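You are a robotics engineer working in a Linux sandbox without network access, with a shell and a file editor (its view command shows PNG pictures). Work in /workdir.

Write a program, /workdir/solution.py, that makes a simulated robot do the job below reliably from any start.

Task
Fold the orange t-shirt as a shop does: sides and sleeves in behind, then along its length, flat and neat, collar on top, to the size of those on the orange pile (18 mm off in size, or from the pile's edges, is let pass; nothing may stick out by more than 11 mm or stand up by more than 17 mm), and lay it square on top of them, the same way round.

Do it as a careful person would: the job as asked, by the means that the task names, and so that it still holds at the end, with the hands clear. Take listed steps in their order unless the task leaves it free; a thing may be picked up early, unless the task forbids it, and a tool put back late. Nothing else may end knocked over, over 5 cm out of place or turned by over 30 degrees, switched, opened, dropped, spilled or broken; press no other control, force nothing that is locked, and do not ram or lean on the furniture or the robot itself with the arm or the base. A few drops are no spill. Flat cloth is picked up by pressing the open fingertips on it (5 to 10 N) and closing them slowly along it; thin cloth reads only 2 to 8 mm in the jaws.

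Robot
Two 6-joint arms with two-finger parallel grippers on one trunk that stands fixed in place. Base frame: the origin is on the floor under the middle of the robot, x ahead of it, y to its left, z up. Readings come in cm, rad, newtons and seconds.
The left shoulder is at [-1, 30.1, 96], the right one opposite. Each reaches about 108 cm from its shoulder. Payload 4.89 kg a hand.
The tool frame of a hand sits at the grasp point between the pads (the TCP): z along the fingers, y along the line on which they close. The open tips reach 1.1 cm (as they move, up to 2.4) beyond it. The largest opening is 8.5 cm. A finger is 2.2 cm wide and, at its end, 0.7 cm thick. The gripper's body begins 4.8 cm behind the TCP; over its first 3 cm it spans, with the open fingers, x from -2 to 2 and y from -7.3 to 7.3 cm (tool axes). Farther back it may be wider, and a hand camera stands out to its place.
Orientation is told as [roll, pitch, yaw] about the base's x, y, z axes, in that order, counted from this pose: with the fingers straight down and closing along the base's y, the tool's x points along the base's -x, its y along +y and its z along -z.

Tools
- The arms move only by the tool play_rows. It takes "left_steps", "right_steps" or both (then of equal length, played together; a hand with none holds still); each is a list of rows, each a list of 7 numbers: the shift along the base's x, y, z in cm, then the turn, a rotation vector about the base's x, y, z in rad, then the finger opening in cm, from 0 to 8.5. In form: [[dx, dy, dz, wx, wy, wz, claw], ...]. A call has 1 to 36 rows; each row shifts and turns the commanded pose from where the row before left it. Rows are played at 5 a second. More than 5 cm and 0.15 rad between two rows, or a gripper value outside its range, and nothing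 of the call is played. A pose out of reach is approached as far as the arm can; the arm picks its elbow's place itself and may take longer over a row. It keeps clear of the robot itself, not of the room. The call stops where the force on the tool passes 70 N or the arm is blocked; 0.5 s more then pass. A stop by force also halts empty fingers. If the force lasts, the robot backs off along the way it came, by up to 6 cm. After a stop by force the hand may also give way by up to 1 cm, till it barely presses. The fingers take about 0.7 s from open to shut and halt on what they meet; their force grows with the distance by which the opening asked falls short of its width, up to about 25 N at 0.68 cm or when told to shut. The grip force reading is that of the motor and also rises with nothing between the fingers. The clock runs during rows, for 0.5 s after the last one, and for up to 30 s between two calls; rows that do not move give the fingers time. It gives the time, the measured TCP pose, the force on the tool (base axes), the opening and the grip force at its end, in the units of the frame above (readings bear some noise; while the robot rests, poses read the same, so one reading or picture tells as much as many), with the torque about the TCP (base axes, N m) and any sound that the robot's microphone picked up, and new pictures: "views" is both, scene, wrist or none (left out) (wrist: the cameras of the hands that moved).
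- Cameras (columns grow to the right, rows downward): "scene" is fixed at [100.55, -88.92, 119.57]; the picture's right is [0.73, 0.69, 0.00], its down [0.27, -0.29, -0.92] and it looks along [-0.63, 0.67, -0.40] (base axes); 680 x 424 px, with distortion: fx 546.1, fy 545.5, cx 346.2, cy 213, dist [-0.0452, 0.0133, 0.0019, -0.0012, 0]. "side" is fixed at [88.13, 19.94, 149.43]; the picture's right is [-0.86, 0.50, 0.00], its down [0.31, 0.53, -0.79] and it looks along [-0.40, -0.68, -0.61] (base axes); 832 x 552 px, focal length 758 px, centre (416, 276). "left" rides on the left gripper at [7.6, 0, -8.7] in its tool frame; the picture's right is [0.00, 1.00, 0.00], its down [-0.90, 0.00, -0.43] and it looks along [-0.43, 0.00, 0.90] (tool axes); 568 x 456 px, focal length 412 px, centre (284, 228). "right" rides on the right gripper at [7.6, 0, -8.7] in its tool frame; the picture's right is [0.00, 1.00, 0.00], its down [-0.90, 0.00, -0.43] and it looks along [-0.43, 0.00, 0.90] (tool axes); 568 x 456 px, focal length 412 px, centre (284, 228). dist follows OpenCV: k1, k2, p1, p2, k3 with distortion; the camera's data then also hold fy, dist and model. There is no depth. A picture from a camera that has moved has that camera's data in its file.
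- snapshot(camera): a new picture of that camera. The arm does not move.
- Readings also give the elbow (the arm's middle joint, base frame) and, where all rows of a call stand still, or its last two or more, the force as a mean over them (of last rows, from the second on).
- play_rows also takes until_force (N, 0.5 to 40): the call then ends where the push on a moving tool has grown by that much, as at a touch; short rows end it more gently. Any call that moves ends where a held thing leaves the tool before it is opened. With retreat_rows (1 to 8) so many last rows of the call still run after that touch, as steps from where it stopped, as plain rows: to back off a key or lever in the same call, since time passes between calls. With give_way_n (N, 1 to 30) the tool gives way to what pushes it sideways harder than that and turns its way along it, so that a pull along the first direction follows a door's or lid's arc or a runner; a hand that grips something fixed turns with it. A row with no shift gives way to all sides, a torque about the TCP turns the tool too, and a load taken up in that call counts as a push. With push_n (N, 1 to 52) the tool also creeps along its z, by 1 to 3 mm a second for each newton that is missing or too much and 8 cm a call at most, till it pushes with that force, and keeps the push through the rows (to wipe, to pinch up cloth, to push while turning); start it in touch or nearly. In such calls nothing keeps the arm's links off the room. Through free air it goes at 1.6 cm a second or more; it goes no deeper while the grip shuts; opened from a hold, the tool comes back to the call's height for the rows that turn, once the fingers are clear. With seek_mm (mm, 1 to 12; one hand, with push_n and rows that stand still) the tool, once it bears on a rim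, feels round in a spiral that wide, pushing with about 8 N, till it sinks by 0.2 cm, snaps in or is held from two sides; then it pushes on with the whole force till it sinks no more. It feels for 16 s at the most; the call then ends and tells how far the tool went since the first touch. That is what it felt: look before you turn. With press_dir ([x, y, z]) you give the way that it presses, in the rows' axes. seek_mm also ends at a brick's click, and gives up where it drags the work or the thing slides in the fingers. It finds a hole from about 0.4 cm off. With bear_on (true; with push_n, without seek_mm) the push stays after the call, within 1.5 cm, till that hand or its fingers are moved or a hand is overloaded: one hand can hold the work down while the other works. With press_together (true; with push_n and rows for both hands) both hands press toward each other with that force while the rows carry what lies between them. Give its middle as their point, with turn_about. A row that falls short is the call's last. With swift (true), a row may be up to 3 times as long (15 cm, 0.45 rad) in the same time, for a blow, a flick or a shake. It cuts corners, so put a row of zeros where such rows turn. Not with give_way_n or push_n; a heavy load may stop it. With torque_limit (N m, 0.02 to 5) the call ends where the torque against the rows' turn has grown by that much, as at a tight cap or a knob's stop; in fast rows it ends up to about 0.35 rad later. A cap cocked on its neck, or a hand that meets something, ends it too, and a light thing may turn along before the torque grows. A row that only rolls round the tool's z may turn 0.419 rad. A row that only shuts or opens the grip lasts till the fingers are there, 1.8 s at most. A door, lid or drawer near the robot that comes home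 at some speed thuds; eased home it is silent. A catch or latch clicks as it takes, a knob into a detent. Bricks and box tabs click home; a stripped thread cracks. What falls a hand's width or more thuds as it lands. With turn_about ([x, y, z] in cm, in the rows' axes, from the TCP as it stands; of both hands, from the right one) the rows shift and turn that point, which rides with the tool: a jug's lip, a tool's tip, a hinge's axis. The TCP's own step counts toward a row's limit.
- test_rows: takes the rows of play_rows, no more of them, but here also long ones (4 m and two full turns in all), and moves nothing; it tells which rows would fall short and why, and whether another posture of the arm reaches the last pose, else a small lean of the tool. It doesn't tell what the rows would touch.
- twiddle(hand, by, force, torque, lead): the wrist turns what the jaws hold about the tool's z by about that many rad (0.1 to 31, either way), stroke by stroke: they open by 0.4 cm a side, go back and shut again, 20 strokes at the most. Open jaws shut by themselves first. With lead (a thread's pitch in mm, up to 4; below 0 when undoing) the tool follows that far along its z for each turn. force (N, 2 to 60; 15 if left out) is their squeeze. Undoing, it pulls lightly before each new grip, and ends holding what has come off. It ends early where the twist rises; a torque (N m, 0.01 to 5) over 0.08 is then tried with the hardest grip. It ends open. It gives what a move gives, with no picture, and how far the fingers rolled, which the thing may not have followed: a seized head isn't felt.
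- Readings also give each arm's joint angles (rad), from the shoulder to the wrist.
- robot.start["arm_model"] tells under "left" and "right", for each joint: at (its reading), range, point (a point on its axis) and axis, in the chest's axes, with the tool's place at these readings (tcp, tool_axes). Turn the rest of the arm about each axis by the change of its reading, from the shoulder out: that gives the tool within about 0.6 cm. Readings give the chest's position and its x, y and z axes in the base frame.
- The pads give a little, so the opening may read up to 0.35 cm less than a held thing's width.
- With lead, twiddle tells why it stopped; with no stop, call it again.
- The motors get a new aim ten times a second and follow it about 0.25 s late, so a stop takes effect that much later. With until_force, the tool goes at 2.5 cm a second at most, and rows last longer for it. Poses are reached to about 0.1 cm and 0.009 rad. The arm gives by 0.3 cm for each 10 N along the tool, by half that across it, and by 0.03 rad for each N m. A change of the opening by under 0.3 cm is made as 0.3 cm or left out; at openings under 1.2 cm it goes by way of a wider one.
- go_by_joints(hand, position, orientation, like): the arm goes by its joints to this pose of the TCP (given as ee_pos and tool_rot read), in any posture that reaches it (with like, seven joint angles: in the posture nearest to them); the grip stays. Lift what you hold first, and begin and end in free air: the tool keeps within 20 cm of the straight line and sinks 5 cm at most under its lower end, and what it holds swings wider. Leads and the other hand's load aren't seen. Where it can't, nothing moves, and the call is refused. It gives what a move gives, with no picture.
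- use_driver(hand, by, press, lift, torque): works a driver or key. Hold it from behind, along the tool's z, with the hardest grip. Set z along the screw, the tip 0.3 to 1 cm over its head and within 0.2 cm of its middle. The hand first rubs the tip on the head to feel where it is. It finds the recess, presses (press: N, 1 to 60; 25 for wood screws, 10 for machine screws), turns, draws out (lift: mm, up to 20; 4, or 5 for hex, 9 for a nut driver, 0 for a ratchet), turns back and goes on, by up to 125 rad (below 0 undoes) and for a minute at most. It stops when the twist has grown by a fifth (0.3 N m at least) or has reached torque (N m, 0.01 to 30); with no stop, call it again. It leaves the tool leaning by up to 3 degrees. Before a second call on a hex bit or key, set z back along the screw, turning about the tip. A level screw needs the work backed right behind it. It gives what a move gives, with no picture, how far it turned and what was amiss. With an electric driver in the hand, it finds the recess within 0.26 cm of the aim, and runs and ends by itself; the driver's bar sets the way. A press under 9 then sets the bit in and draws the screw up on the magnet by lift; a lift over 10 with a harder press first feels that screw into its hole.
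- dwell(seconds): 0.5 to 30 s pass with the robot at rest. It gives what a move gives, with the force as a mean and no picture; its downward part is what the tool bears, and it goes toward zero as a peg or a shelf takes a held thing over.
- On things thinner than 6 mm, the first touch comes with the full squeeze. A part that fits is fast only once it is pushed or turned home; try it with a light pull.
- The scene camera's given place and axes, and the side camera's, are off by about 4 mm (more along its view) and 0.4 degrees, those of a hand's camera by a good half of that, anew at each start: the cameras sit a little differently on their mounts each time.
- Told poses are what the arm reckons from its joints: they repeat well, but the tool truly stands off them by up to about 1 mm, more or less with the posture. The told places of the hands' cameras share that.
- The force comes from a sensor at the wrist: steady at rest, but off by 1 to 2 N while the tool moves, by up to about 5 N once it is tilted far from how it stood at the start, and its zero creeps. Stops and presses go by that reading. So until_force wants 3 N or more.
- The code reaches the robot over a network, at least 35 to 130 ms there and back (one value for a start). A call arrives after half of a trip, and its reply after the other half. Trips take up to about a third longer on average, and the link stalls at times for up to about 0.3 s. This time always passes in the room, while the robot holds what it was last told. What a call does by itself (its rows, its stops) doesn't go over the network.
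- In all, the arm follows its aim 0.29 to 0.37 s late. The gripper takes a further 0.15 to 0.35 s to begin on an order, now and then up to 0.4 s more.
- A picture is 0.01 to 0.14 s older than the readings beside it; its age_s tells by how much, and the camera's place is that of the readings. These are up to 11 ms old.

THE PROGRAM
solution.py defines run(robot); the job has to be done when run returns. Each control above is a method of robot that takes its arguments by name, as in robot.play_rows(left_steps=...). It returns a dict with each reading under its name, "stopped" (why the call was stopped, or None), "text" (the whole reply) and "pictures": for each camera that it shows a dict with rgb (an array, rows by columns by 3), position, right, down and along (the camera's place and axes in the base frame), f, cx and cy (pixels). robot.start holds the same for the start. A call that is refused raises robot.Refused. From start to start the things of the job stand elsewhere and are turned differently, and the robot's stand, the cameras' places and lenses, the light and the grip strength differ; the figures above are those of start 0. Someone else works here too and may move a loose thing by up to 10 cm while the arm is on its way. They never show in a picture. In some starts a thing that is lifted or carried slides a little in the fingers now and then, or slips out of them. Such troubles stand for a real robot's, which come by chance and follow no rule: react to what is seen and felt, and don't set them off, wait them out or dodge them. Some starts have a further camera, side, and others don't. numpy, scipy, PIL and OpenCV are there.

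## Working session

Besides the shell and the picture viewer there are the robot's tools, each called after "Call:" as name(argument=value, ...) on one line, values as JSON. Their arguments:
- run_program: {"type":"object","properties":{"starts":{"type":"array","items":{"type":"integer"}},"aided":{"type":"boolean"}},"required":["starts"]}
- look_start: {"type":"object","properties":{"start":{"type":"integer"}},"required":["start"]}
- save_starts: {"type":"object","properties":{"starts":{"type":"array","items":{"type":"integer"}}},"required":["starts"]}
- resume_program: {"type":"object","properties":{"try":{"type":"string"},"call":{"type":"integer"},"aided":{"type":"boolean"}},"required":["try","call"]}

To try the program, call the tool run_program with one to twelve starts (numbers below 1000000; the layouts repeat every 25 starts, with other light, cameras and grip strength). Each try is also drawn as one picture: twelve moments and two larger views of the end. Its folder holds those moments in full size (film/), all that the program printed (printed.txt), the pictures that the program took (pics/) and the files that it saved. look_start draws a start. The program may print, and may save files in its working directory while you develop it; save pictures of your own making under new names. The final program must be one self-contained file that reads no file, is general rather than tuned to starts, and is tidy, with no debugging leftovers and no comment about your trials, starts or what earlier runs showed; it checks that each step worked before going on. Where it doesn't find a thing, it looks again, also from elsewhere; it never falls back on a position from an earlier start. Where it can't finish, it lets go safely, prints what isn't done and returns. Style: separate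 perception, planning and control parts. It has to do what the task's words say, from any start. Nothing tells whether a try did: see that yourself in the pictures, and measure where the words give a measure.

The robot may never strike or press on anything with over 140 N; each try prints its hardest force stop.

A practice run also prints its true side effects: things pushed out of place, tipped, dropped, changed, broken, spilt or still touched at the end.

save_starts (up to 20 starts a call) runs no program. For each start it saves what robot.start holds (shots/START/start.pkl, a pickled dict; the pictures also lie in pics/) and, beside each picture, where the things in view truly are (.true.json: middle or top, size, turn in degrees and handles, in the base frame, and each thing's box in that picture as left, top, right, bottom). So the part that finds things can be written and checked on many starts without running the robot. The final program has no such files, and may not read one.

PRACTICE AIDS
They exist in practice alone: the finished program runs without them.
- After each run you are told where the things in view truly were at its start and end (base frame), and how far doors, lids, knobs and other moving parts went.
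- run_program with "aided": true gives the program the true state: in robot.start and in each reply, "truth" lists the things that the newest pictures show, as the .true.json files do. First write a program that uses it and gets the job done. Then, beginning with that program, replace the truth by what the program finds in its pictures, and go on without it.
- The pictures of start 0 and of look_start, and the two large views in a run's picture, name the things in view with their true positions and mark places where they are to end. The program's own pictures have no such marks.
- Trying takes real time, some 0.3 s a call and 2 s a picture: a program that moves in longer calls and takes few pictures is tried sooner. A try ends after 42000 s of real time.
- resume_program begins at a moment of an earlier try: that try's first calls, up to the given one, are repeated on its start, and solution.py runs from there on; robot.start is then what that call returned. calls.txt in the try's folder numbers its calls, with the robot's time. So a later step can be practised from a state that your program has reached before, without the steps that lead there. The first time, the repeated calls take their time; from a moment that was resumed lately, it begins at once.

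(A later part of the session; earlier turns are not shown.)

```bash
cd /workdir && ls -la . dev tools && cat build.sh && wc -l dev/*.py && cat dev/a_geom.py dev/b_percep.py
```

```text
.:
total 116
drwxr-xr-x 11 agent agent  4096 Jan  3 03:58 .
drwxr-xr-x 22 root  root   4096 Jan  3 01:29 ..
drwxr-xr-x  2 agent agent  4096 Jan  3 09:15 __pycache__
-rwxr-xr-x  1 agent agent   169 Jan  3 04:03 build.sh
drwxr-xr-x  2 agent agent  4096 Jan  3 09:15 dev
drwxr-xr-x  4 agent agent  4096 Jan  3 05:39 old
drwxr-xr-x  2 agent agent  4096 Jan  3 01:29 pics
drwxr-xr-x 59 agent agent  4096 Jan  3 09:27 runs
drwxr-xr-x 27 agent agent  4096 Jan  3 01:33 shots
-rw-r--r--  1 agent agent 67037 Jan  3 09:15 solution.py
drwxr-xr-x  3 agent agent  4096 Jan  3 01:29 start0
drwxr-xr-x  2 agent agent  4096 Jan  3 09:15 tools
drwxr-xr-x  2 agent agent  4096 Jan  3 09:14 view

dev:
total 148
drwxr-xr-x  2 agent agent  4096 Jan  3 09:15 .
drwxr-xr-x 11 agent agent  4096 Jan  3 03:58 ..
-rw-r--r--  1 agent agent  2225 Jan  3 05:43 a_geom.py
-rw-r--r--  1 agent agent 11389 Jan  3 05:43 b2_shape.py
-rw-r--r--  1 agent agent  4565 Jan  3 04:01 b_percep.py
-rw-r--r--  1 agent agent 12828 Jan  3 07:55 c_control.py
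-rw-r--r--  1 agent agent  4015 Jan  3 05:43 d_job.py
-rw-r--r--  1 agent agent   567 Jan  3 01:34 e1.py
-rw-r--r--  1 agent agent  7262 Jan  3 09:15 e10.py
-rw-r--r--  1 agent agent   163 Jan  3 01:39 e2.py
-rw-r--r--  1 agent agent  6124 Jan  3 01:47 e3.py
-rw-r--r--  1 agent agent  2378 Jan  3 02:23 e4.py
-rw-r--r--  1 agent agent  3193 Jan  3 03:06 e5.py
-rw-r--r--  1 agent agent  1441 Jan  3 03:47 e6.py
-rw-r--r--  1 agent agent  3347 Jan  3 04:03 e7.py
-rw-r--r--  1 agent agent  3092 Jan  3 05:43 e8.py
-rw-r--r--  1 agent agent  1181 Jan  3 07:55 e9.py
-rw-r--r--  1 agent agent  4963 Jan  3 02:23 job0.py
-rw-r--r--  1 agent agent  5106 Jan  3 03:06 job1.py
-rw-r--r--  1 agent agent  2116 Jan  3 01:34 lib0.py
-rw-r--r--  1 agent agent 18788 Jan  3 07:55 p_plan.py
-rw-r--r--  1 agent agent  5965 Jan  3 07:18 x_debug.py

tools:
total 72
drwxr-xr-x  2 agent agent 4096 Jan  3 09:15 .
drwxr-xr-x 11 agent agent 4096 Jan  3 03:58 ..
-rw-r--r--  1 agent agent 1292 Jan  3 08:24 cmp.py
-rw-r--r--  1 agent agent 1376 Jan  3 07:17 endview.py
-rw-r--r--  1 agent agent 1228 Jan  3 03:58 fit_test.py
-rw-r--r--  1 agent agent  698 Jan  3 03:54 layouts.py
-rw-r--r--  1 agent agent 5164 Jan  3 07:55 mock.py
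-rw-r--r--  1 agent agent 1460 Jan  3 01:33 montage_starts.py
-rw-r--r--  1 agent agent 1023 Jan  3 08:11 peeks.py
-rw-r--r--  1 agent agent  907 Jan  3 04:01 plan_test.py
-rw-r--r--  1 agent agent 2336 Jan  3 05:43 policy_test.py
-rw-r--r--  1 agent agent  811 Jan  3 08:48 st2.py
-rw-r--r--  1 agent agent  769 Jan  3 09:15 st3.py
-rw-r--r--  1 agent agent 1705 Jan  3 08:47 stereo.py
-rw-r--r--  1 agent agent  968 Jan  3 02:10 tops.py
-rw-r--r--  1 agent agent 2744 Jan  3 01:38 vz.py
-rw-r--r--  1 agent agent  910 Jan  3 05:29 zoom.py
#!/bin/sh
cd /workdir
cat dev/a_geom.py dev/b_percep.py dev/b2_shape.py dev/p_plan.py dev/c_control.py dev/d_job.py "$@" > solution.py
python3 -m py_compile solution.py
    86 dev/a_geom.py
   243 dev/b2_shape.py
   111 dev/b_percep.py
   246 dev/c_control.py
    90 dev/d_job.py
    15 dev/e1.py
   128 dev/e10.py
     5 dev/e2.py
   138 dev/e3.py
    54 dev/e4.py
    74 dev/e5.py
    24 dev/e6.py
    61 dev/e7.py
    62 dev/e8.py
    28 dev/e9.py
   111 dev/job0.py
   120 dev/job1.py
    41 dev/lib0.py
   402 dev/p_plan.py
   114 dev/x_debug.py
  2153 total
"""Unfolds a heaped t-shirt, folds it as a shop does and lays it on the pile.

Lengths are in cm and angles in rad, in the robot's base frame.
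"""
import functools
import itertools
from dataclasses import dataclass

import cv2
import numpy as np
from scipy import ndimage, optimize, stats
from scipy.spatial.transform import Rotation

HANDS = ("left", "right")
SIDE = {"left": 1, "right": -1}
UP = np.array([0.0, 0.0, 1.0])


class Mishap(Exception):
    """A step did not go as it should."""


class EmptyPinch(Mishap):
    """The fingers shut on nothing."""


# ---------------------------------------------------------------- geometry
def unit(v):
    v = np.asarray(v, float)
    return v / np.maximum(np.linalg.norm(v, axis=-1, keepdims=True), 1e-9)


def normal_of(v):
    """The plane vector turned a quarter turn to the left."""
    return np.array([-v[1], v[0]])


def heading(angle):
    return np.stack([np.cos(angle), np.sin(angle)], -1)


def angle_of(v):
    return np.arctan2(v[..., 1], v[..., 0])


def wrap(angle, period=2 * np.pi):
    return (angle + period / 2) % period - period / 2


def distance(a, b):
    return np.linalg.norm(np.asarray(a) - b, axis=-1)


def at_height(xy, z):
    xy = np.asarray(xy, float)[..., :2]
    return np.concatenate([xy, np.broadcast_to(z, xy.shape[:-1])[..., None]], -1)


class Frame:
    """A place and a direction on the table: v runs along `up`, u to the left of it."""

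    def __init__(self, origin, up):
        self.origin, self.up = np.array(origin, float), unit(up)
        self.side = normal_of(self.up)

    def direction(self, uv):
        uv = np.asarray(uv, float)
        return uv[..., :1] * self.side + uv[..., 1:] * self.up

    def world(self, uv):
        return self.origin + self.direction(uv)

    def local(self, xy):
        offset = np.asarray(xy, float) - self.origin
        return np.stack([offset @ self.side, offset @ self.up], -1)


@dataclass
class Box:
    """A rectangle round the origin of a frame: width along u, length along v."""
    frame: Frame
    size: np.ndarray

    def outside(self, xy):
        """How far points lie outside it, below zero inside."""
        return (np.abs(self.frame.local(xy)) - self.size / 2).max(-1)


# ---------------------------------------------------------------- perception
CELL = 0.25
MAP_X, MAP_Y = (12.0, 124.0), (-112.0, 96.0)
MAP_SHAPE = (int((MAP_X[1] - MAP_X[0]) / CELL), int((MAP_Y[1] - MAP_Y[0]) / CELL))


def cell_to_xy(rows, cols):
    return np.stack([MAP_X[1] - np.asarray(rows) * CELL, MAP_Y[1] - np.asarray(cols) * CELL], -1)


def xy_to_cell(xy):
    xy = np.asarray(xy, float)
    return (MAP_X[1] - xy[..., 0]) / CELL, (MAP_Y[1] - xy[..., 1]) / CELL


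MAP_XY = cell_to_xy(*np.indices(MAP_SHAPE))


def project(picture, points):
    offset = np.asarray(points, float) - picture["position"]
    depth = np.maximum(offset @ picture["along"], 1e-3)
    u = picture["f"] * (offset @ picture["right"]) / depth + picture["cx"]
    v = picture["f"] * (offset @ picture["down"]) / depth + picture["cy"]
    return np.stack([u, v], -1) - 0.5


def clear_of_fingers(picture):
    """The pixels of a hand camera that the open fingers don't cover."""
    height, width = picture["rgb"].shape[:2]
    clear = np.ones((height, width), np.uint8)
    outline = np.array([(-0.32, 0.125), (-0.44, 0.125), (-0.8, 0.45), (-0.8, 0.7), (-0.44, 0.7), (-0.305, 0.3)])
    for side in (1, -1):
        corners = outline * (side, 1) * picture["f"] + (picture["cx"], picture["cy"])
        cv2.fillPoly(clear, [corners.astype(np.int32)], 0)
    clear[:2] = clear[-2:] = clear[:, :2] = clear[:, -2:] = 0
    return clear


def flatten(picture, z):
    """A hand camera's picture laid on the level plane z, and how steeply it sees each cell."""
    points = np.dstack([MAP_XY, np.full(MAP_SHAPE, z)])
    pixels = np.clip(project(picture, points), -10, 2000).astype(np.float32)
    rgb = cv2.remap(np.asarray(picture["rgb"]), pixels, None, cv2.INTER_LINEAR)
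    seen = cv2.remap(clear_of_fingers(picture), pixels, None, cv2.INTER_NEAREST)
    offset = picture["position"] - points
    return rgb, seen * offset[..., 2] / np.linalg.norm(offset, axis=-1)


def orange(rgb):
    r, g, b = np.moveaxis(cv2.GaussianBlur(rgb, (0, 0), 0.6).astype(np.float32), -1, 0)
    return (r - g > 0.17 * (r + g)) & (r - b > 0.3 * (r + b)) & (r > 28)


def disc(radius):
    size = 2 * int(round(radius / CELL)) + 1
    return cv2.getStructuringElement(cv2.MORPH_ELLIPSE, (size, size))


def grown(mask, radius):
    change = cv2.dilate if radius > 0 else cv2.erode
    return change(mask.astype(np.uint8), disc(abs(radius))) > 0


class TopView:
    """The table from above, joined from hand-camera pictures."""

    def __init__(self, pictures, z):
        self.pictures = pictures
        layers, steepness = map(np.array, zip(*(flatten(p, z) for p in pictures)))
        best = steepness.argmax(0)
        self.rgb = np.take_along_axis(layers, best[None, ..., None], 0)[0]
        self.seen = steepness.max(0) > 0
        self.rgb[~self.seen] = 0
        self.orange = orange(self.rgb) & self.seen
        self.pale = self.seen & (self.rgb[..., 2] > 0.6 * self.rgb[..., 0])

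    def blobs(self, least_area=40.0):
        labels, count = ndimage.label(grown(grown(self.orange, 0.3), -0.3))
        masks = [labels == i + 1 for i in range(count) if (labels == i + 1).sum() * CELL ** 2 > least_area]
        return [ndimage.binary_fill_holes(m) for m in sorted(masks, key=np.sum, reverse=True)]


def points_of(mask):
    return MAP_XY[mask]


def table_bounds(view, inside):
    """Near, far and left edge of the light table top round a place on it."""
    grey = cv2.GaussianBlur(view.rgb.astype(np.float32).mean(2), (0, 0), 1.0)
    usable = grown(view.seen & ~grown(view.orange, 3), -1)
    row, col = (int(c) for c in xy_to_cell(inside))

    def edge(image, ok, start, step, lane):
        level = np.log(image[:, lane] + 5)
        drop = level - np.roll(level, -6 * step, 0)
        valid = ok[:, lane] & np.roll(ok[:, lane], -6 * step, 0)
        score = np.array([np.median(d[v]) if v.sum() > 30 else 0 for d, v in zip(drop, valid)])
        index = np.arange(start, len(score) - 7 if step > 0 else 7, step)
        hits = np.flatnonzero(score[index] > 0.12)
        if not len(hits):
            return None
        near = index[hits[0]:hits[0] + 8]
        return near[score[near].argmax()] + 3 * step

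    lane = slice(max(col - 120, 0), col + 80)
    near, far = edge(grey, usable, row, 1, lane), edge(grey, usable, row, -1, lane)
    left = edge(grey.T, usable.T, col, -1, slice(row - 60, row + 80))
    return (None if near is None else MAP_X[1] - near * CELL, None if far is None else MAP_X[1] - far * CELL,
            None if left is None else MAP_Y[1] - left * CELL)
```

```bash
cd /workdir && cat dev/b2_shape.py
```

```text
# The shirt lying flat, in cm: u across it, v from the hem toward the collar.
HEM_CORNER, CUFF_CORNER, COLLAR_CORNER = np.array([17.0, 0.0]), np.array([26.5, 34.0]), np.array([5.5, 46.4])
HALF_OUTLINE = np.array([HEM_CORNER, (16.5, 27.5), (19.3, 26.0), CUFF_CORNER, (14.5, 42.0), (6.4, 45.4), COLLAR_CORNER, (0, 45.1)])
OUTLINE = np.vstack([HALF_OUTLINE, HALF_OUTLINE[-2::-1] * (-1, 1)])
SHIRT_MIDDLE, PRINT_MIDDLE = np.array([0.0, 23.5]), np.array([0.0, 27.0])
MIRROR = np.array([-1, 1])


def shirt_top(u):
    """How far the shirt reaches from its hem at a distance from its middle line."""
    return np.interp(np.abs(u), *HALF_OUTLINE[:2:-1].T)


def distance_field(mask):
    """Signed distance in cm from a mask's border, below zero inside."""
    return ((ndimage.distance_transform_edt(~mask) - ndimage.distance_transform_edt(mask)) * CELL).astype(np.float32)


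def sample(field, rows, cols):
    return ndimage.map_coordinates(field, [rows, cols], order=1, mode="nearest")


def outline_field():
    canvas = np.zeros((320, 320), np.uint8)
    cv2.fillPoly(canvas, [np.round((OUTLINE - SHIRT_MIDDLE + 40) / CELL * 16).astype(np.int32)], 1, shift=4)
    return distance_field(canvas > 0) + CELL / 2


OUTLINE_FIELD = outline_field()


def outside_shirt(uv):
    """How far points of the shirt's own plane lie outside its outline."""
    cells = (uv - SHIRT_MIDDLE + 40) / CELL
    return sample(OUTLINE_FIELD, cells[..., 1], cells[..., 0])


class Drape:
    """The shirt on the table, doubled over along one crease at most."""

    def __init__(self, centre, angle, crease_angle=0.0, crease_offset=99.0):
        self.frame = Frame(np.asarray(centre) - SHIRT_MIDDLE[1] * heading(angle), heading(angle))
        self.crease_normal, self.crease_offset = heading(crease_angle), crease_offset
        self.match = 0.0

    def beyond_crease(self, uv):
        return (uv - SHIRT_MIDDLE) @ self.crease_normal - self.crease_offset

    def mirrored(self, uv):
        return uv - 2 * self.beyond_crease(uv)[..., None] * self.crease_normal

    def place(self, uv):
        """Where points of the shirt lie on the table."""
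        uv = np.asarray(uv, float)
        return self.frame.world(np.where(self.beyond_crease(uv)[..., None] > 0, self.mirrored(uv), uv))

    def cover(self, xy, softness):
        """1 where the shirt covers the table, 0 elsewhere."""
        uv = self.frame.local(xy)
        outside = np.maximum(self.beyond_crease(uv), np.minimum(outside_shirt(uv), outside_shirt(self.mirrored(uv))))
        return np.clip(0.5 - outside / softness, 0, 1)


COARSE_GRID = np.stack(np.meshgrid(*[np.arange(-36, 36.1, 1.5)] * 2), -1).reshape(-1, 2)


@functools.cache
def drape_catalogue():
    """Outlines of the shirt with all sorts of creases, each centred on its own middle."""
    entries, covers = [], []
    for crease_angle in np.radians(np.arange(0, 360, 6)):
        for offset in np.arange(0, 29, 1.5):
            weights = Drape((0, 0), 0, crease_angle, offset).cover(COARSE_GRID, 1.5)
            centre = -weights @ COARSE_GRID / weights.sum()
            entries.append((centre, crease_angle, offset))
            covers.append(Drape(centre, 0, crease_angle, offset).cover(COARSE_GRID, 1.5))
    return entries, np.array(covers, np.float32)


def refine_drape(mask_field, points, guess):
    """Adjusts a drape's numbers (angles are scaled to cm at 20 cm) till it covers the mask best."""
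    seen = np.clip(0.5 - sample(mask_field, *xy_to_cell(points)), 0, 1)

    def build(p):
        return Drape(p[:2], p[2] / 20, *((p[3] / 20, p[4]) if len(p) > 3 else ()))

    def mismatch(p):
        cover = build(p).cover(points, 1.0)
        return np.abs(cover - seen).sum() / np.maximum(cover, seen).sum()

    simplex = np.vstack([guess, guess + 1.2 * np.eye(len(guess))])
    result = optimize.minimize(mismatch, guess, method="Nelder-Mead", options=dict(initial_simplex=simplex, xatol=0.05, fatol=1e-4))
    drape = build(result.x)
    drape.match = 1 - result.fun
    return drape


def fit_drapes(mask):
    """The flat shirt that explains a mask best, and the best creased ones."""
    field, middle = distance_field(mask), points_of(mask).mean(0)
    points = MAP_XY[::4, ::4][field[::4, ::4] < 9]
    angles = np.radians(np.arange(0, 360, 5))
    turned = np.array([np.clip(0.5 - sample(field, *xy_to_cell(Frame(middle, heading(a)).world(COARSE_GRID[:, ::-1])))
                               / 1.5, 0, 1) for a in angles], np.float32)
    entries, covers = drape_catalogue()
    common = covers @ turned.T
    matches = common / (covers.sum(1)[:, None] + turned.sum(1) - common)
    creased = []
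    for _ in range(6):
        entry, turn = np.unravel_index(matches.argmax(), matches.shape)
        centre, crease_angle, offset = entries[entry]
        start = Frame(middle, heading(angles[turn])).world(centre[::-1])
        creased.append(refine_drape(field, points, np.array([*start, 20 * angles[turn], 20 * crease_angle, offset])))
        matches[:, np.abs(wrap(angles - angles[turn])) < 0.3] = 0
    flat = max((refine_drape(field, points, np.array([*middle, 20 * a])) for a in np.arange(6) * np.pi / 3), key=lambda d: d.match)
    return flat, sorted(creased, key=lambda d: -d.match)


@dataclass
class Corner:
    """A corner of the cloth's outline; `fill` is 0.25 at a right angle and 0.5 at a straight edge."""
    tip: np.ndarray
    inward: np.ndarray
    fill: float


def corners_of(mask, radius=3.5):
    kernel = disc(radius).astype(np.float32)
    fill = cv2.filter2D(mask.astype(np.float32), -1, kernel / kernel.sum())
    border = mask & ~grown(mask, -CELL)
    tips, fills, points = points_of(border), fill[border], points_of(mask)
    corners = []
    for i in np.argsort(fills):
        if fills[i] > 0.42:
            break
        if fills[i] <= fills[distance(tips, tips[i]) < 3].min() and all(distance(c.tip, tips[i]) > 3 for c in corners):
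            inward = unit(points[distance(points, tips[i]) < radius].mean(0) - tips[i])
            corners.append(Corner(tips[i], inward, float(fills[i])))
    return corners


class Cloth:
    """What a view from above tells about the loose shirt."""

    def __init__(self, view, mask):
        self.mask, self.points = mask, points_of(mask)
        self.middle = self.points.mean(0)
        self.corners = corners_of(mask)
        self.print_points = points_of(grown(grown(mask, -1) & view.pale, -CELL))

    def drapes(self):
        return fit_drapes(self.mask)

    def face_up(self, drape):
        """Whether the part of a drape that is not doubled over shows its front; None if that can't be told."""
        shown = (distance(self.print_points, drape.place(PRINT_MIDDLE)) < 11).sum() * CELL ** 2
        overlaid = outside_shirt(drape.mirrored(PRINT_MIDDLE[None]))[0] < 2 or abs(drape.beyond_crease(PRINT_MIDDLE)) < 4
        if shown < 22 and overlaid:
            return None
        return bool(shown > 10) == bool(drape.beyond_crease(PRINT_MIDDLE) < 0)

    def extent(self, frame, axis, sign, across, band=0.6):
        """The outermost u (axis 0) or v (axis 1) of the cloth at a value of the other; 0 where there is none."""
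        local = frame.local(self.points)
        lane = local[np.abs(local[:, 1 - axis] - across) < band, axis]
        return sign * (sign * lane).max() if len(lane) else 0.0

    def profile(self, frame, axis, sign, spots):
        return np.array([self.extent(frame, axis, sign, spot) for spot in spots])

    def locate(self, up, low, high):
        """The shirt's frame, given roughly its `up` and that it is folded in at u = low and u = high (or infinity)."""
        shape = COARSE_GRID + SHIRT_MIDDLE
        shape = shape[(outside_shirt(shape) < 0) & (low < shape[:, 0]) & (shape[:, 0] < high)]
        frame = Frame(self.middle - Frame((0, 0), up).direction(shape.mean(0)), up)
        creases = [u for u in (low, high) if np.isfinite(u)]
        sides, spots = (creases, np.arange(4, 40, 3.0)) if creases else ((-16.8, 16.8), np.arange(4, 23, 2.0))
        for _ in range(3):
            offsets = np.mean([self.profile(frame, 0, np.sign(u), spots) - u for u in sides], 0)
            slope, offset = stats.siegelslopes(offsets, spots)
            frame = Frame(frame.world((offset, 0)), frame.direction((slope, 1)))
            frame = Frame(frame.world((0, np.median(self.profile(frame, 1, -1, np.arange(-8, 9, 2))))), frame.up)
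        return frame

    def match(self, frame, low, high):
        """How well the cloth covers the outline of a shirt folded in at u = low and u = high."""
        uv = frame.local(MAP_XY[::2, ::2]).reshape(-1, 2)
        wanted, seen = (outside_shirt(uv) < 0) & (low < uv[:, 0]) & (uv[:, 0] < high), self.mask[::2, ::2].ravel()
        return (wanted & seen).sum() / (wanted | seen).sum()

    def flat_frame(self):
        """The shirt's frame if its body lies flat, whatever the sleeves do; else None."""
        flat = self.drapes[0]
        if flat.match < 0.8:
            return None
        frame = self.locate(flat.frame.up, -np.inf, np.inf)
        across, along = np.array([-14.0, -10, -5.5, 0, 5.5, 10, 14]), (3, 8, 14, 20)
        flaws = [self.profile(frame, 1, -1, across), self.profile(frame, 1, 1, across[2:5]) - shirt_top(across[2:5]),
                 self.profile(frame, 0, 1, along) - self.profile(frame, 0, -1, along) - 33.5]
        return frame if np.abs(np.concatenate(flaws)).max() < 3.0 else None

    def box(self, up):
        """The rectangle round a folded shirt, with v nearest to `up`."""
        frame = box_round(self.mask).frame
        frame = Frame(frame.origin, max((frame.up, -frame.up, frame.side, -frame.side), key=lambda way: way @ up))
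        spots = np.arange(-7, 8, 2.0)
        sides = [self.profile(frame, 0, sign, spots) for sign in (-1, 1)]
        frame = Frame(frame.origin, frame.direction((stats.siegelslopes(np.mean(sides, 0), spots)[0], 1)))
        low, high = (np.array([np.median(self.profile(frame, 0, sign, spots)), self.extent(frame, 1, sign, 0, 8)]) for sign in (-1, 1))
        return Box(Frame(frame.world((low + high) / 2), frame.up), high - low)


def box_round(mask):
    """The least rectangle round a mask."""
    centre, size, degrees = cv2.minAreaRect(points_of(mask).astype(np.float32))
    return Box(Frame(centre, heading(np.radians(degrees))), np.array(size[::-1]))


def pile_likeness(mask):
    """How well a blob fills a rectangle of about a folded shirt's size."""
    size = box_round(mask).size
    return mask.sum() * CELL ** 2 / size.prod() if 17 < size.min() and size.max() < 31 else 0.0


def folded_shirt_box(view, mask):
    """The rectangle of a folded shirt, with v toward the end where the collar's seams show."""
    box = box_round(mask)
    grey = np.log(view.rgb[..., 0].astype(np.float32) + 5)
    seams = np.abs(cv2.GaussianBlur(grey, (0, 0), 1.0) - cv2.GaussianBlur(grey, (0, 0), 4.0))
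    ways = []
    for sign in (1, -1):
        ways += [Box(Frame(box.frame.origin, sign * box.frame.up), box.size),
                 Box(Frame(box.frame.origin, sign * box.frame.side), box.size[::-1])]
    plain = grown(mask, -2.2)

    def collar_signs(way):
        return seams[plain & (distance(MAP_XY, way.frame.world((0, way.size[1] / 2 - 3))) < 5.5)].mean()

    return max((w for w in ways if w.size[1] > w.size[0] - 0.5), key=collar_signs)
```

```bash
cd /workdir && cat dev/p_plan.py
```

```text
# ---------------------------------------------------------------- planning
ARM_BASE = {"left": np.array([6.0, 42.0]), "right": np.array([6.0, -42.0])}
SHOULDER_Z, ARM_LENGTH, WRIST_ASIDE, WRIST_AHEAD, TOOL_LENGTH = 96.0, 81.6, 13.4, 10.0, 24.2
TIP_LENGTH = 2.4
LEANS = np.array(sorted(np.arange(-0.7, 1.41, 0.05), key=abs))
NO_TILT = np.zeros(2)


def attitude(yaw=0.0, tilt=NO_TILT):
    """Tool turn: fingers down, yawed, then leaned so that they point along `tilt`, by its length."""
    return Rotation.from_rotvec([tilt[1], -tilt[0], 0]) * Rotation.from_rotvec(UP * yaw)


def finger_direction(tilt):
    lean = np.linalg.norm(tilt, axis=-1)
    return at_height(unit(tilt) * np.sin(lean)[..., None], -np.cos(lean))


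def reach_margin(hand, tips, tilts):
    """How many cm the arm has to spare with its shut fingertips at these places."""
    fingers = finger_direction(tilts)
    wrist = tips - (TOOL_LENGTH + TIP_LENGTH) * fingers - at_height(ARM_BASE[hand], SHOULDER_Z)
    radius = np.hypot(wrist[..., 0], wrist[..., 1])
    outward = at_height(heading(angle_of(wrist) + SIDE[hand] * np.arcsin(np.minimum(WRIST_ASIDE / radius, 1))), 0)
    joint = wrist - WRIST_AHEAD * unit(np.cross(np.cross(UP, outward), -fingers))
    span = np.hypot((joint * outward).sum(-1), joint[..., 2])
    return np.minimum(ARM_LENGTH - span, radius - np.interp(tips[..., 2], (95, 125), (27, 20)))


def easy_tilt(hand, tips, wanted=NO_TILT, spare=2.0):
    """The tilts nearest to the wanted one with which a hand gets to places, and the cm then lacking."""
    tips = np.asarray(tips, float)[..., None, :]
    tilts = wanted + LEANS[:, None] * unit(tips[..., :2] - ARM_BASE[hand])
    margins = np.minimum(reach_margin(hand, tips, tilts), spare)
    best = margins.argmax(-1)[..., None]
    return np.take_along_axis(tilts, best[..., None], -2)[..., 0, :], spare - np.take_along_axis(margins, best, -1)[..., 0]


def splay(tip, tips):
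    """The tilt that keeps a wrist away from the other one when the hands work close together."""
    offset = (np.sum(tips, 0) - len(tips) * np.asarray(tip))[:2]
    return unit(offset) * np.clip((26 - np.linalg.norm(offset)) / 55, 0, 0.2)


def strain(hand, tips, lean_cost):
    """How awkward places are for a hand."""
    tilts, lacking = easy_tilt(hand, tips)
    return lean_cost * np.linalg.norm(tilts, axis=-1) + 6 * lacking


def pair_strain(left, right, z):
    """How awkward it is to pinch at two places at once."""
    slant = np.abs(wrap(angle_of(left - right) - np.pi / 2))
    return (strain("left", at_height(left, z), 20) + strain("right", at_height(right, z), 20)
            + 8 * np.maximum(slant - 0.9, 0) ** 2 + 100 * np.maximum(slant - 1.65, 0))


def wrist_roll(hand, xy, yaw):
    """About how far a yaw takes the last joint from the middle of its range."""
    offset = np.asarray(xy) - ARM_BASE[hand]
    return yaw - angle_of(offset) - SIDE[hand] * np.arcsin(min(WRIST_ASIDE / np.linalg.norm(offset), 1))


@dataclass
class Table:
    z: float
    near: float
    far: float
    left: float


@dataclass
class Grasp:
    """A pinch at `xy` that raises a ridge of cloth. Along `sweep`, one finger comes to meet the other at xy."""
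    xy: np.ndarray
    ridge: np.ndarray
    opening: float = 3.6
    thickness: float = 0.3
    sweep: tuple = (0.0, 0.0)
    dip: float = 0.0


def tip_grasp(corner):
    """Takes a corner between the fingers, from both its sides."""
    return Grasp(corner.tip + 1.9 * corner.inward, corner.inward, 4.6)


def edge_grasp(edge_point, inward, ridge, depth=2.4, thickness=0.3):
    """One finger pins the cloth and the other sweeps its edge up."""
    return Grasp(edge_point + depth * inward, ridge, depth + 1.3, thickness, inward)


def choose_yaws(grasps, ends):
    """The yaw for each pinch that suits the wrist, also where the hand ends (place, added yaw), cameras apart."""
    yaws = {}
    for hand, grasp in grasps.items():
        end, turn = ends[hand]
        apart = sum(unit(grasp.xy - g.xy) * 40 / max(distance(grasp.xy, g.xy), 10) for g in grasps.values())

        def cost(yaw):
            roll = max(abs(wrist_roll(hand, grasp.xy, yaw)), abs(wrist_roll(hand, end, yaw + turn)))
            return 0.3 * roll + 30 * max(roll - 2.8, 0) + heading(yaw) @ apart

        yaws[hand] = min(wrap(angle_of(grasp.ridge), np.pi) + np.pi * np.arange(-1, 2), key=cost)
    return yaws


@dataclass
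class Hang:
    """How the shirt hangs from the hands; points are (toward the left hand, down).

    `sequels` lists the choices for what follows, each as pairs of points to pinch."""
    gap: float
    outline: np.ndarray
    sequels: np.ndarray = ()

    @property
    def depth(self):
        return self.outline[:, 1].max()


def hang_between(left, right, sequels, slack):
    """The hang of the shirt from two of its points."""
    line = Frame((left + right) / 2, normal_of(right - left))

    def hung(points):
        local = line.local(points)
        return np.stack([local[..., 0], np.abs(local[..., 1])], -1)

    return Hang(distance(left, right) - slack, hung(OUTLINE), hung(np.array(sequels)))


ROUGH_HANG = Hang(56, np.array([(-28, 0), (28, 0), (-18, 36), (18, 36), (0, 38)]), np.array([[[(-26, 0), (26, 0)], [(-9, 33), (9, 33)]]]))
STRING_HANG = Hang(0, np.array([(-5, -2), (5, -2), (-13, 40), (13, 40), (-10, 54), (10, 54)]), np.array([[[(0, 0), (0, 52)]]]))
LAY_EXTRA, LAY_HEIGHT = 3.0, 1.3
FOLDED_SIZE = np.array([20.9, 23.8])


@dataclass
class Lay:
    """Where the hands end (their middle), the way they drag, and the way from the right one to the left."""
    end: np.ndarray
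    drag: np.ndarray
    across: np.ndarray
    cost: float = 0.0
    level: float = 0.0
    height: float = LAY_HEIGHT
    stroke: float = 1.5


def choose_lay(hands, hang, ways, table, pile):
    """The best place to lay the shirt down. `ways` lists (angle of the drag, angle from right hand to left, cost)."""
    ends = np.stack(np.meshgrid(np.arange(table.near, table.far, 2.5), np.arange(pile.frame.origin[1], table.left, 3.0)), -1).reshape(-1, 2)
    rim = np.vstack([hang.outline, (hang.outline + np.roll(hang.outline, 1, 0)) / 2, np.linspace((-0.5, 0), (0.5, 0), 6) * hang.gap])
    best = None
    for drag_angle, across_angle, cost in ways:
        drag, across = heading(drag_angle), heading(across_angle)

        def laid(points, ends):
            return ends[:, None] + points[:, :1] * across - points[:, 1:] * drag

        cloth = laid(rim, ends)
        room = np.min([cloth[..., 0] - table.near - 3, table.far - 8 - cloth[..., 0], table.left - 3 - cloth[..., 1],
                       pile.outside(cloth) - 6], axis=0).min(1)
        keep = np.argsort(-np.minimum(room, 0), kind="stable")[:max(40, (room > -3).sum())]
        costs = cost + 4 * np.maximum(-room[keep], 0) + 0.3 * np.maximum(6 - room[keep], 0)
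        for hand in hands:
            low = ends[keep] + SIDE[hand] * across * hang.gap / 2
            costs += strain(hand, at_height(low, table.z + LAY_HEIGHT), 6)
            costs += strain(hand, at_height(low - (hang.depth + LAY_EXTRA) * drag, table.z + hang.depth + 2), 2)
        sequel_costs = []
        for sequel in hang.sequels:
            pairs = [laid(pair, ends[keep]).swapaxes(0, 1) for pair in sequel]
            sequel_costs.append(sum(np.minimum(pair_strain(a, b, table.z), pair_strain(b, a, table.z)) for a, b in pairs))
        costs += 0.6 * np.min(sequel_costs, 0) + 0.1 * np.mean(sequel_costs, 0)
        if best is None or costs.min() < best.cost:
            best = Lay(ends[keep][costs.argmin()], drag, across, costs.min())
    return best


def pair_ways(senses, turns=np.arange(-60, 61, 10), best_turn=0):
    """Ways to lay with both hands, turned by degrees: sense -1 drags toward the robot, +1 away from it."""
    return [(turn + (np.pi if sense < 0 else 0), turn + np.pi / 2, 4 * (turn - np.radians(best_turn)) ** 2 + 0.5 * sense)
            for sense in senses for turn in np.radians(turns)]


def turning_sense(left, right, bulk):
    """The sense of the lay that turns a shirt over which is taken at two places, with its bulk at a third."""
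    return 1 if normal_of(left - right) @ (bulk - right) < 0 else -1


@dataclass
class Move:
    """Take the shirt at these places, lift it over its middle till it hangs, and lay it down again."""
    name: str
    grasps: dict
    middle: np.ndarray
    hang: Hang
    lay: Lay

    @property
    def outcome(self):
        """About where the shirt's middle lies afterwards."""
        return self.lay.end - self.hang.depth / 2 * self.lay.drag


def pinch_strain(grasps, table):
    overhang = sum(20 * max(table.near + 1 - g.xy[0], 0) for g in grasps.values())
    if len(grasps) == 2:
        return overhang + pair_strain(grasps["left"].xy, grasps["right"].xy, table.z)
    return overhang + sum(strain(hand, at_height(g.xy, table.z), 20) for hand, g in grasps.items())


def cheapest(options):
    """The choice with the least cost out of (cost, choice), or None."""
    return min(options, key=lambda option: option[0])[1] if options else None


def string_move(cloth, table, pile, held=None):
    """One hand lifts the shirt by a tip and draws it out along the table: its far end is then a corner."""
    ways = [(sign * np.pi / 2 + turn, turn, 8 * turn ** 2) for sign in (1, -1) for turn in (-0.3, 0, 0.3)]
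    lays = {hand: choose_lay([hand], STRING_HANG, ways, table, pile) for hand in HANDS}
    origin = cloth.middle if held is None else held
    options = []
    for corner, hand in itertools.product(cloth.corners, HANDS):
        grasps = {hand: tip_grasp(corner)}
        cost = lays[hand].cost + pinch_strain(grasps, table) + 40 * corner.fill - 0.7 * distance(corner.tip, origin)
        options.append((cost, Move("string", grasps, cloth.middle, STRING_HANG, lays[hand])))
    return cheapest(options)


def ends_move(cloth, table, pile):
    """Both hands take a drawn-out shirt by its ends; None if it is too short for that."""
    ends = cheapest([(25 * (a.fill + b.fill) - distance(a.tip, b.tip), (a, b)) for a, b in itertools.permutations(cloth.corners, 2)
                     if a.tip[1] > b.tip[1] + 15 and distance(a.tip, b.tip) > 39])
    if ends is None:
        return None
    lay = choose_lay(HANDS, ROUGH_HANG, pair_ways((-1, 1)), table, pile)
    return Move("ends", dict(zip(HANDS, map(tip_grasp, ends))), cloth.middle, ROUGH_HANG, lay)


def key_grasp(cloth, drape, key, partner):
    """The pinch at a hem or cuff corner of a drape and its doubt; None if the corner isn't laid bare."""
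    expected = drape.place(key)
    inward = unit(drape.place(key + 3 * unit(SHIRT_MIDDLE + (0, 4) - key)) - expected)
    near_crease = abs(drape.beyond_crease(key)) < 5
    if not near_crease and outside_shirt(drape.mirrored(key[None]))[0] < 1.5:
        return None
    doubts = [(0.35 * distance(c.tip, expected) + 2 * (1 - c.inward @ inward) + 12 * max(c.fill - 0.27, 0), i)
              for i, c in enumerate(cloth.corners) if distance(c.tip, expected) < 9]
    if not doubts:
        return None
    doubt, index = min(doubts)
    corner = cloth.corners[index]
    if near_crease or drape.match < 0.83 or doubt > 1.8 or key[1] > 0:
        return tip_grasp(corner), doubt
    ridge = unit(drape.place(key + unit(partner - key)) - expected)
    into = normal_of(ridge) * np.sign(normal_of(ridge) @ inward)
    along = corner.tip + 1.4 * ridge
    return edge_grasp(along + cloth.extent(Frame(along, into), 1, -1, 0, 0.8) * into, into, ridge, 2.0), doubt


CREASE_U = FOLDED_SIZE[0] / 2 + 0.2
HEM_PAIR, CUFF_PAIR = (HEM_CORNER, HEM_CORNER * MIRROR), (CUFF_CORNER, CUFF_CORNER * MIRROR)
CORNER_PAIRS = [
    ("hem", HEM_PAIR, 0.0, [[[(u, 1), (u, 43)]] for u in (CREASE_U, -CREASE_U)]),
    ("cuffs", CUFF_PAIR, 2.5, [[HEM_PAIR]]),
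    ("side", (HEM_CORNER, CUFF_CORNER), 5.0, [[CUFF_PAIR]]),
    ("side", (HEM_CORNER * MIRROR, CUFF_CORNER * MIRROR), 5.0, [[CUFF_PAIR]]),
]


def corner_move(cloth, table, pile, shunned=()):
    """Both hands take two neighbouring corners, at best the hem's, to lay the shirt face up; None if none are seen."""
    flat, creased = cloth.drapes
    options = []
    for drape, (name, (a, b), cost, sequels) in itertools.product([flat, *creased], CORNER_PAIRS):
        taken = [key_grasp(cloth, drape, a, b), key_grasp(cloth, drape, b, a)]
        if drape.match < 0.79 or None in taken or distance(taken[0][0].xy, taken[1][0].xy) < 17:
            continue
        if taken[0][0].xy[1] < taken[1][0].xy[1]:
            a, b, taken = b, a, taken[::-1]
        grasps = {"left": taken[0][0], "right": taken[1][0]}
        cost += 30 * (1 - drape.match) + 90 * (creased[0].match - drape.match) + taken[0][1] + taken[1][1]
        cost += 0.2 * pinch_strain(grasps, table) + 5 * shunned.count(name)
        senses, face_up = (-1, 1), cloth.face_up(drape)
        if face_up is not None and name == "hem":
            senses = (turning_sense(*drape.frame.world([a, b, SHIRT_MIDDLE])) * (-1 if face_up else 1),)
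        options.append((cost, (name, grasps, hang_between(a, b, sequels, 2.5), senses)))
    if not options or min(option[0] for option in options) > 17:
        return None
    name, grasps, hang, senses = cheapest(options)
    return Move(name, grasps, cloth.middle, hang, choose_lay(HANDS, hang, pair_ways(senses), table, pile))


def crease_move(cloth, frame, table, pile):
    """Both hands take the flat shirt on the line of the first fold and turn it face down, collar toward the robot.

    The side and its sleeve then lie folded in on its back."""
    options = []
    for u in (CREASE_U, -CREASE_U):
        hem, shoulder = np.array([u, cloth.extent(frame, 1, -1, u) + 1.4]), np.array([u, cloth.extent(frame, 1, 1, u) - 1.9])
        spots = np.sign(u) * np.arange(9, 16, 2)
        flaw = np.abs(cloth.profile(frame, 1, 1, spots) - shirt_top(spots)).mean()
        sequels = [[[key * (-np.sign(u), 1) for key in (HEM_CORNER, CUFF_CORNER)], [(8, 2), (-8, 2)], [(8, 42), (-8, 42)]]]
        for a, b, lean in ((hem, shoulder, -1), (shoulder, hem, 1)):
            grasps = {"left": Grasp(frame.world(a), -lean * frame.up), "right": Grasp(frame.world(b), lean * frame.up)}
            cost = pinch_strain(grasps, table) + 3 * flaw
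            if pair_strain(frame.world(a), frame.world(b), table.z) > pair_strain(frame.world(b), frame.world(a), table.z) + 15:
                continue
            hang = hang_between(a, b, sequels, -0.3)
            ways = pair_ways([turning_sense(*frame.world([a, b, SHIRT_MIDDLE]))], lean * np.arange(20, 61, 5), lean * 40)
            lay = choose_lay(HANDS, hang, ways, table, pile)
            options.append((cost + lay.cost, Move("crease", grasps, cloth.middle, hang, lay)))
    return cheapest(options)


@dataclass
class Fold:
    """Carry pinched edges over to their targets and let go at a height."""
    grasps: dict
    targets: dict
    height: float
    stroke: float = 1.5
    arc: float = 0.75


def shared_fold(grasps, targets, height, table):
    """Gives two pinches and their targets to the hands that they suit."""
    def cost(order):
        return sum(pair_strain(*(places[i] for i in order), table.z) for places in ([g.xy for g in grasps], targets))

    order = min(((0, 1), (1, 0)), key=cost)
    return Fold({h: grasps[i] for h, i in zip(HANDS, order)}, {h: targets[i] for h, i in zip(HANDS, order)}, height)


def side_fold(cloth, frame, line, table):
    """Folds the side beyond u = line in, by its hem corner and its cuff."""
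    sign = np.sign(line)
    hem_v = cloth.extent(frame, 1, -1, sign * 13.5) + 1.6
    local = frame.local(cloth.points)
    outward = sign * local[:, 0]
    edge_points = [(cloth.extent(frame, 0, sign, hem_v + 0.5), hem_v), (sign * outward.max(), local[outward > outward.max() - 1.5, 1].mean())]
    grasps = [edge_grasp(frame.world(p), -sign * frame.side, frame.up, depth) for p, depth in zip(edge_points, (2.0, 2.8))]
    targets = [frame.world((2 * line, 0) + frame.local(g.xy) * MIRROR) for g in grasps]
    return shared_fold(grasps, targets, 1.5, table)


HEM_SHORT = 3.0


def length_fold(cloth, frame, table):
    """Folds the hem up to the shoulders."""
    line = (cloth.extent(frame, 1, 1, 0, 8) - HEM_SHORT) / 2
    grasps = []
    for sign in (1, -1):
        u = cloth.extent(frame, 0, sign, 3) - sign * 2.4
        grasps.append(edge_grasp(frame.world((u, cloth.extent(frame, 1, -1, u))), frame.up, frame.side, 2.6, 0.7))
    targets = [frame.world((0, 2 * line) - frame.local(g.xy) * MIRROR) for g in grasps]
    return shared_fold(grasps, targets, 2.2, table)


def collar_fold(cloth, frame, table):
    """Folds the shoulders down to the hem."""
    grasps = []
    for sign in (1, -1):
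        u = cloth.extent(frame, 0, sign, 40) - sign * 1.9
        grasps.append(edge_grasp(frame.world((u, cloth.extent(frame, 1, 1, u, 0.3))), -frame.up, frame.side, 3.0, 0.7))
    top = frame.local([g.xy for g in grasps]).mean(0)[1] + 3.0
    targets = [frame.world((0, top + 1.1) - frame.local(g.xy) * MIRROR) for g in grasps]
    fold = shared_fold(grasps, targets, 2.0, table)
    fold.stroke, fold.arc = 4.0, 0.42
    return fold


def turnover_move(cloth, package, goal, level, turn_over=True):
    """Both hands take the folded shirt at its open end and lay it face up, with its middle and collar as in `goal`."""
    frame, grasps = package.frame, {}
    for hand in HANDS:
        sign = SIDE[hand] * (-1 if turn_over else 1)
        u = sign * (package.size[0] / 2 - 2.0)
        grasps[hand] = Grasp(frame.world((u, cloth.extent(frame, 1, 1, u, 0.4) - 3.4)), -sign * frame.side, 4.5, 1.0, -frame.up, 0.45)
    held = frame.local([g.xy for g in grasps.values()]).mean(0)[1]
    hang = Hang(distance(grasps["left"].xy, grasps["right"].xy), np.array([(0, 0), (0, held + package.size[1] / 2)]))
    lay = Lay(goal.world((0, held)), goal.up, goal.side, level=level, height=2.6, stroke=5.0 if turn_over else 3.0)
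    return Move("turnover", grasps, frame.origin, hang, lay)


def transfer_move(cloth, package, goal, level, hands=HANDS):
    """The hands take the folded shirt at its closed end and lay it face up, with its middle and collar as in `goal`."""
    frame, grasps = package.frame, {}
    for hand in hands:
        u = -SIDE[hand] * (package.size[0] / 2 - 2.8) * (len(hands) - 1)
        edge = frame.world((u, cloth.extent(frame, 1, -1, u)))
        grasps[hand] = edge_grasp(edge, frame.up, SIDE[hand] * frame.side, 2.6, 1.0)
        grasps[hand].opening += 0.5
    held = frame.local([g.xy for g in grasps.values()]).mean(0)[1]
    gap = distance(grasps[hands[0]].xy, grasps[hands[-1]].xy)
    hang = Hang(gap, np.array([(0, 0), (0, package.size[1] / 2 - held)]))
    return Move("transfer", grasps, frame.origin, hang, Lay(goal.world((0, held)), -goal.up, goal.side, level=level))
```

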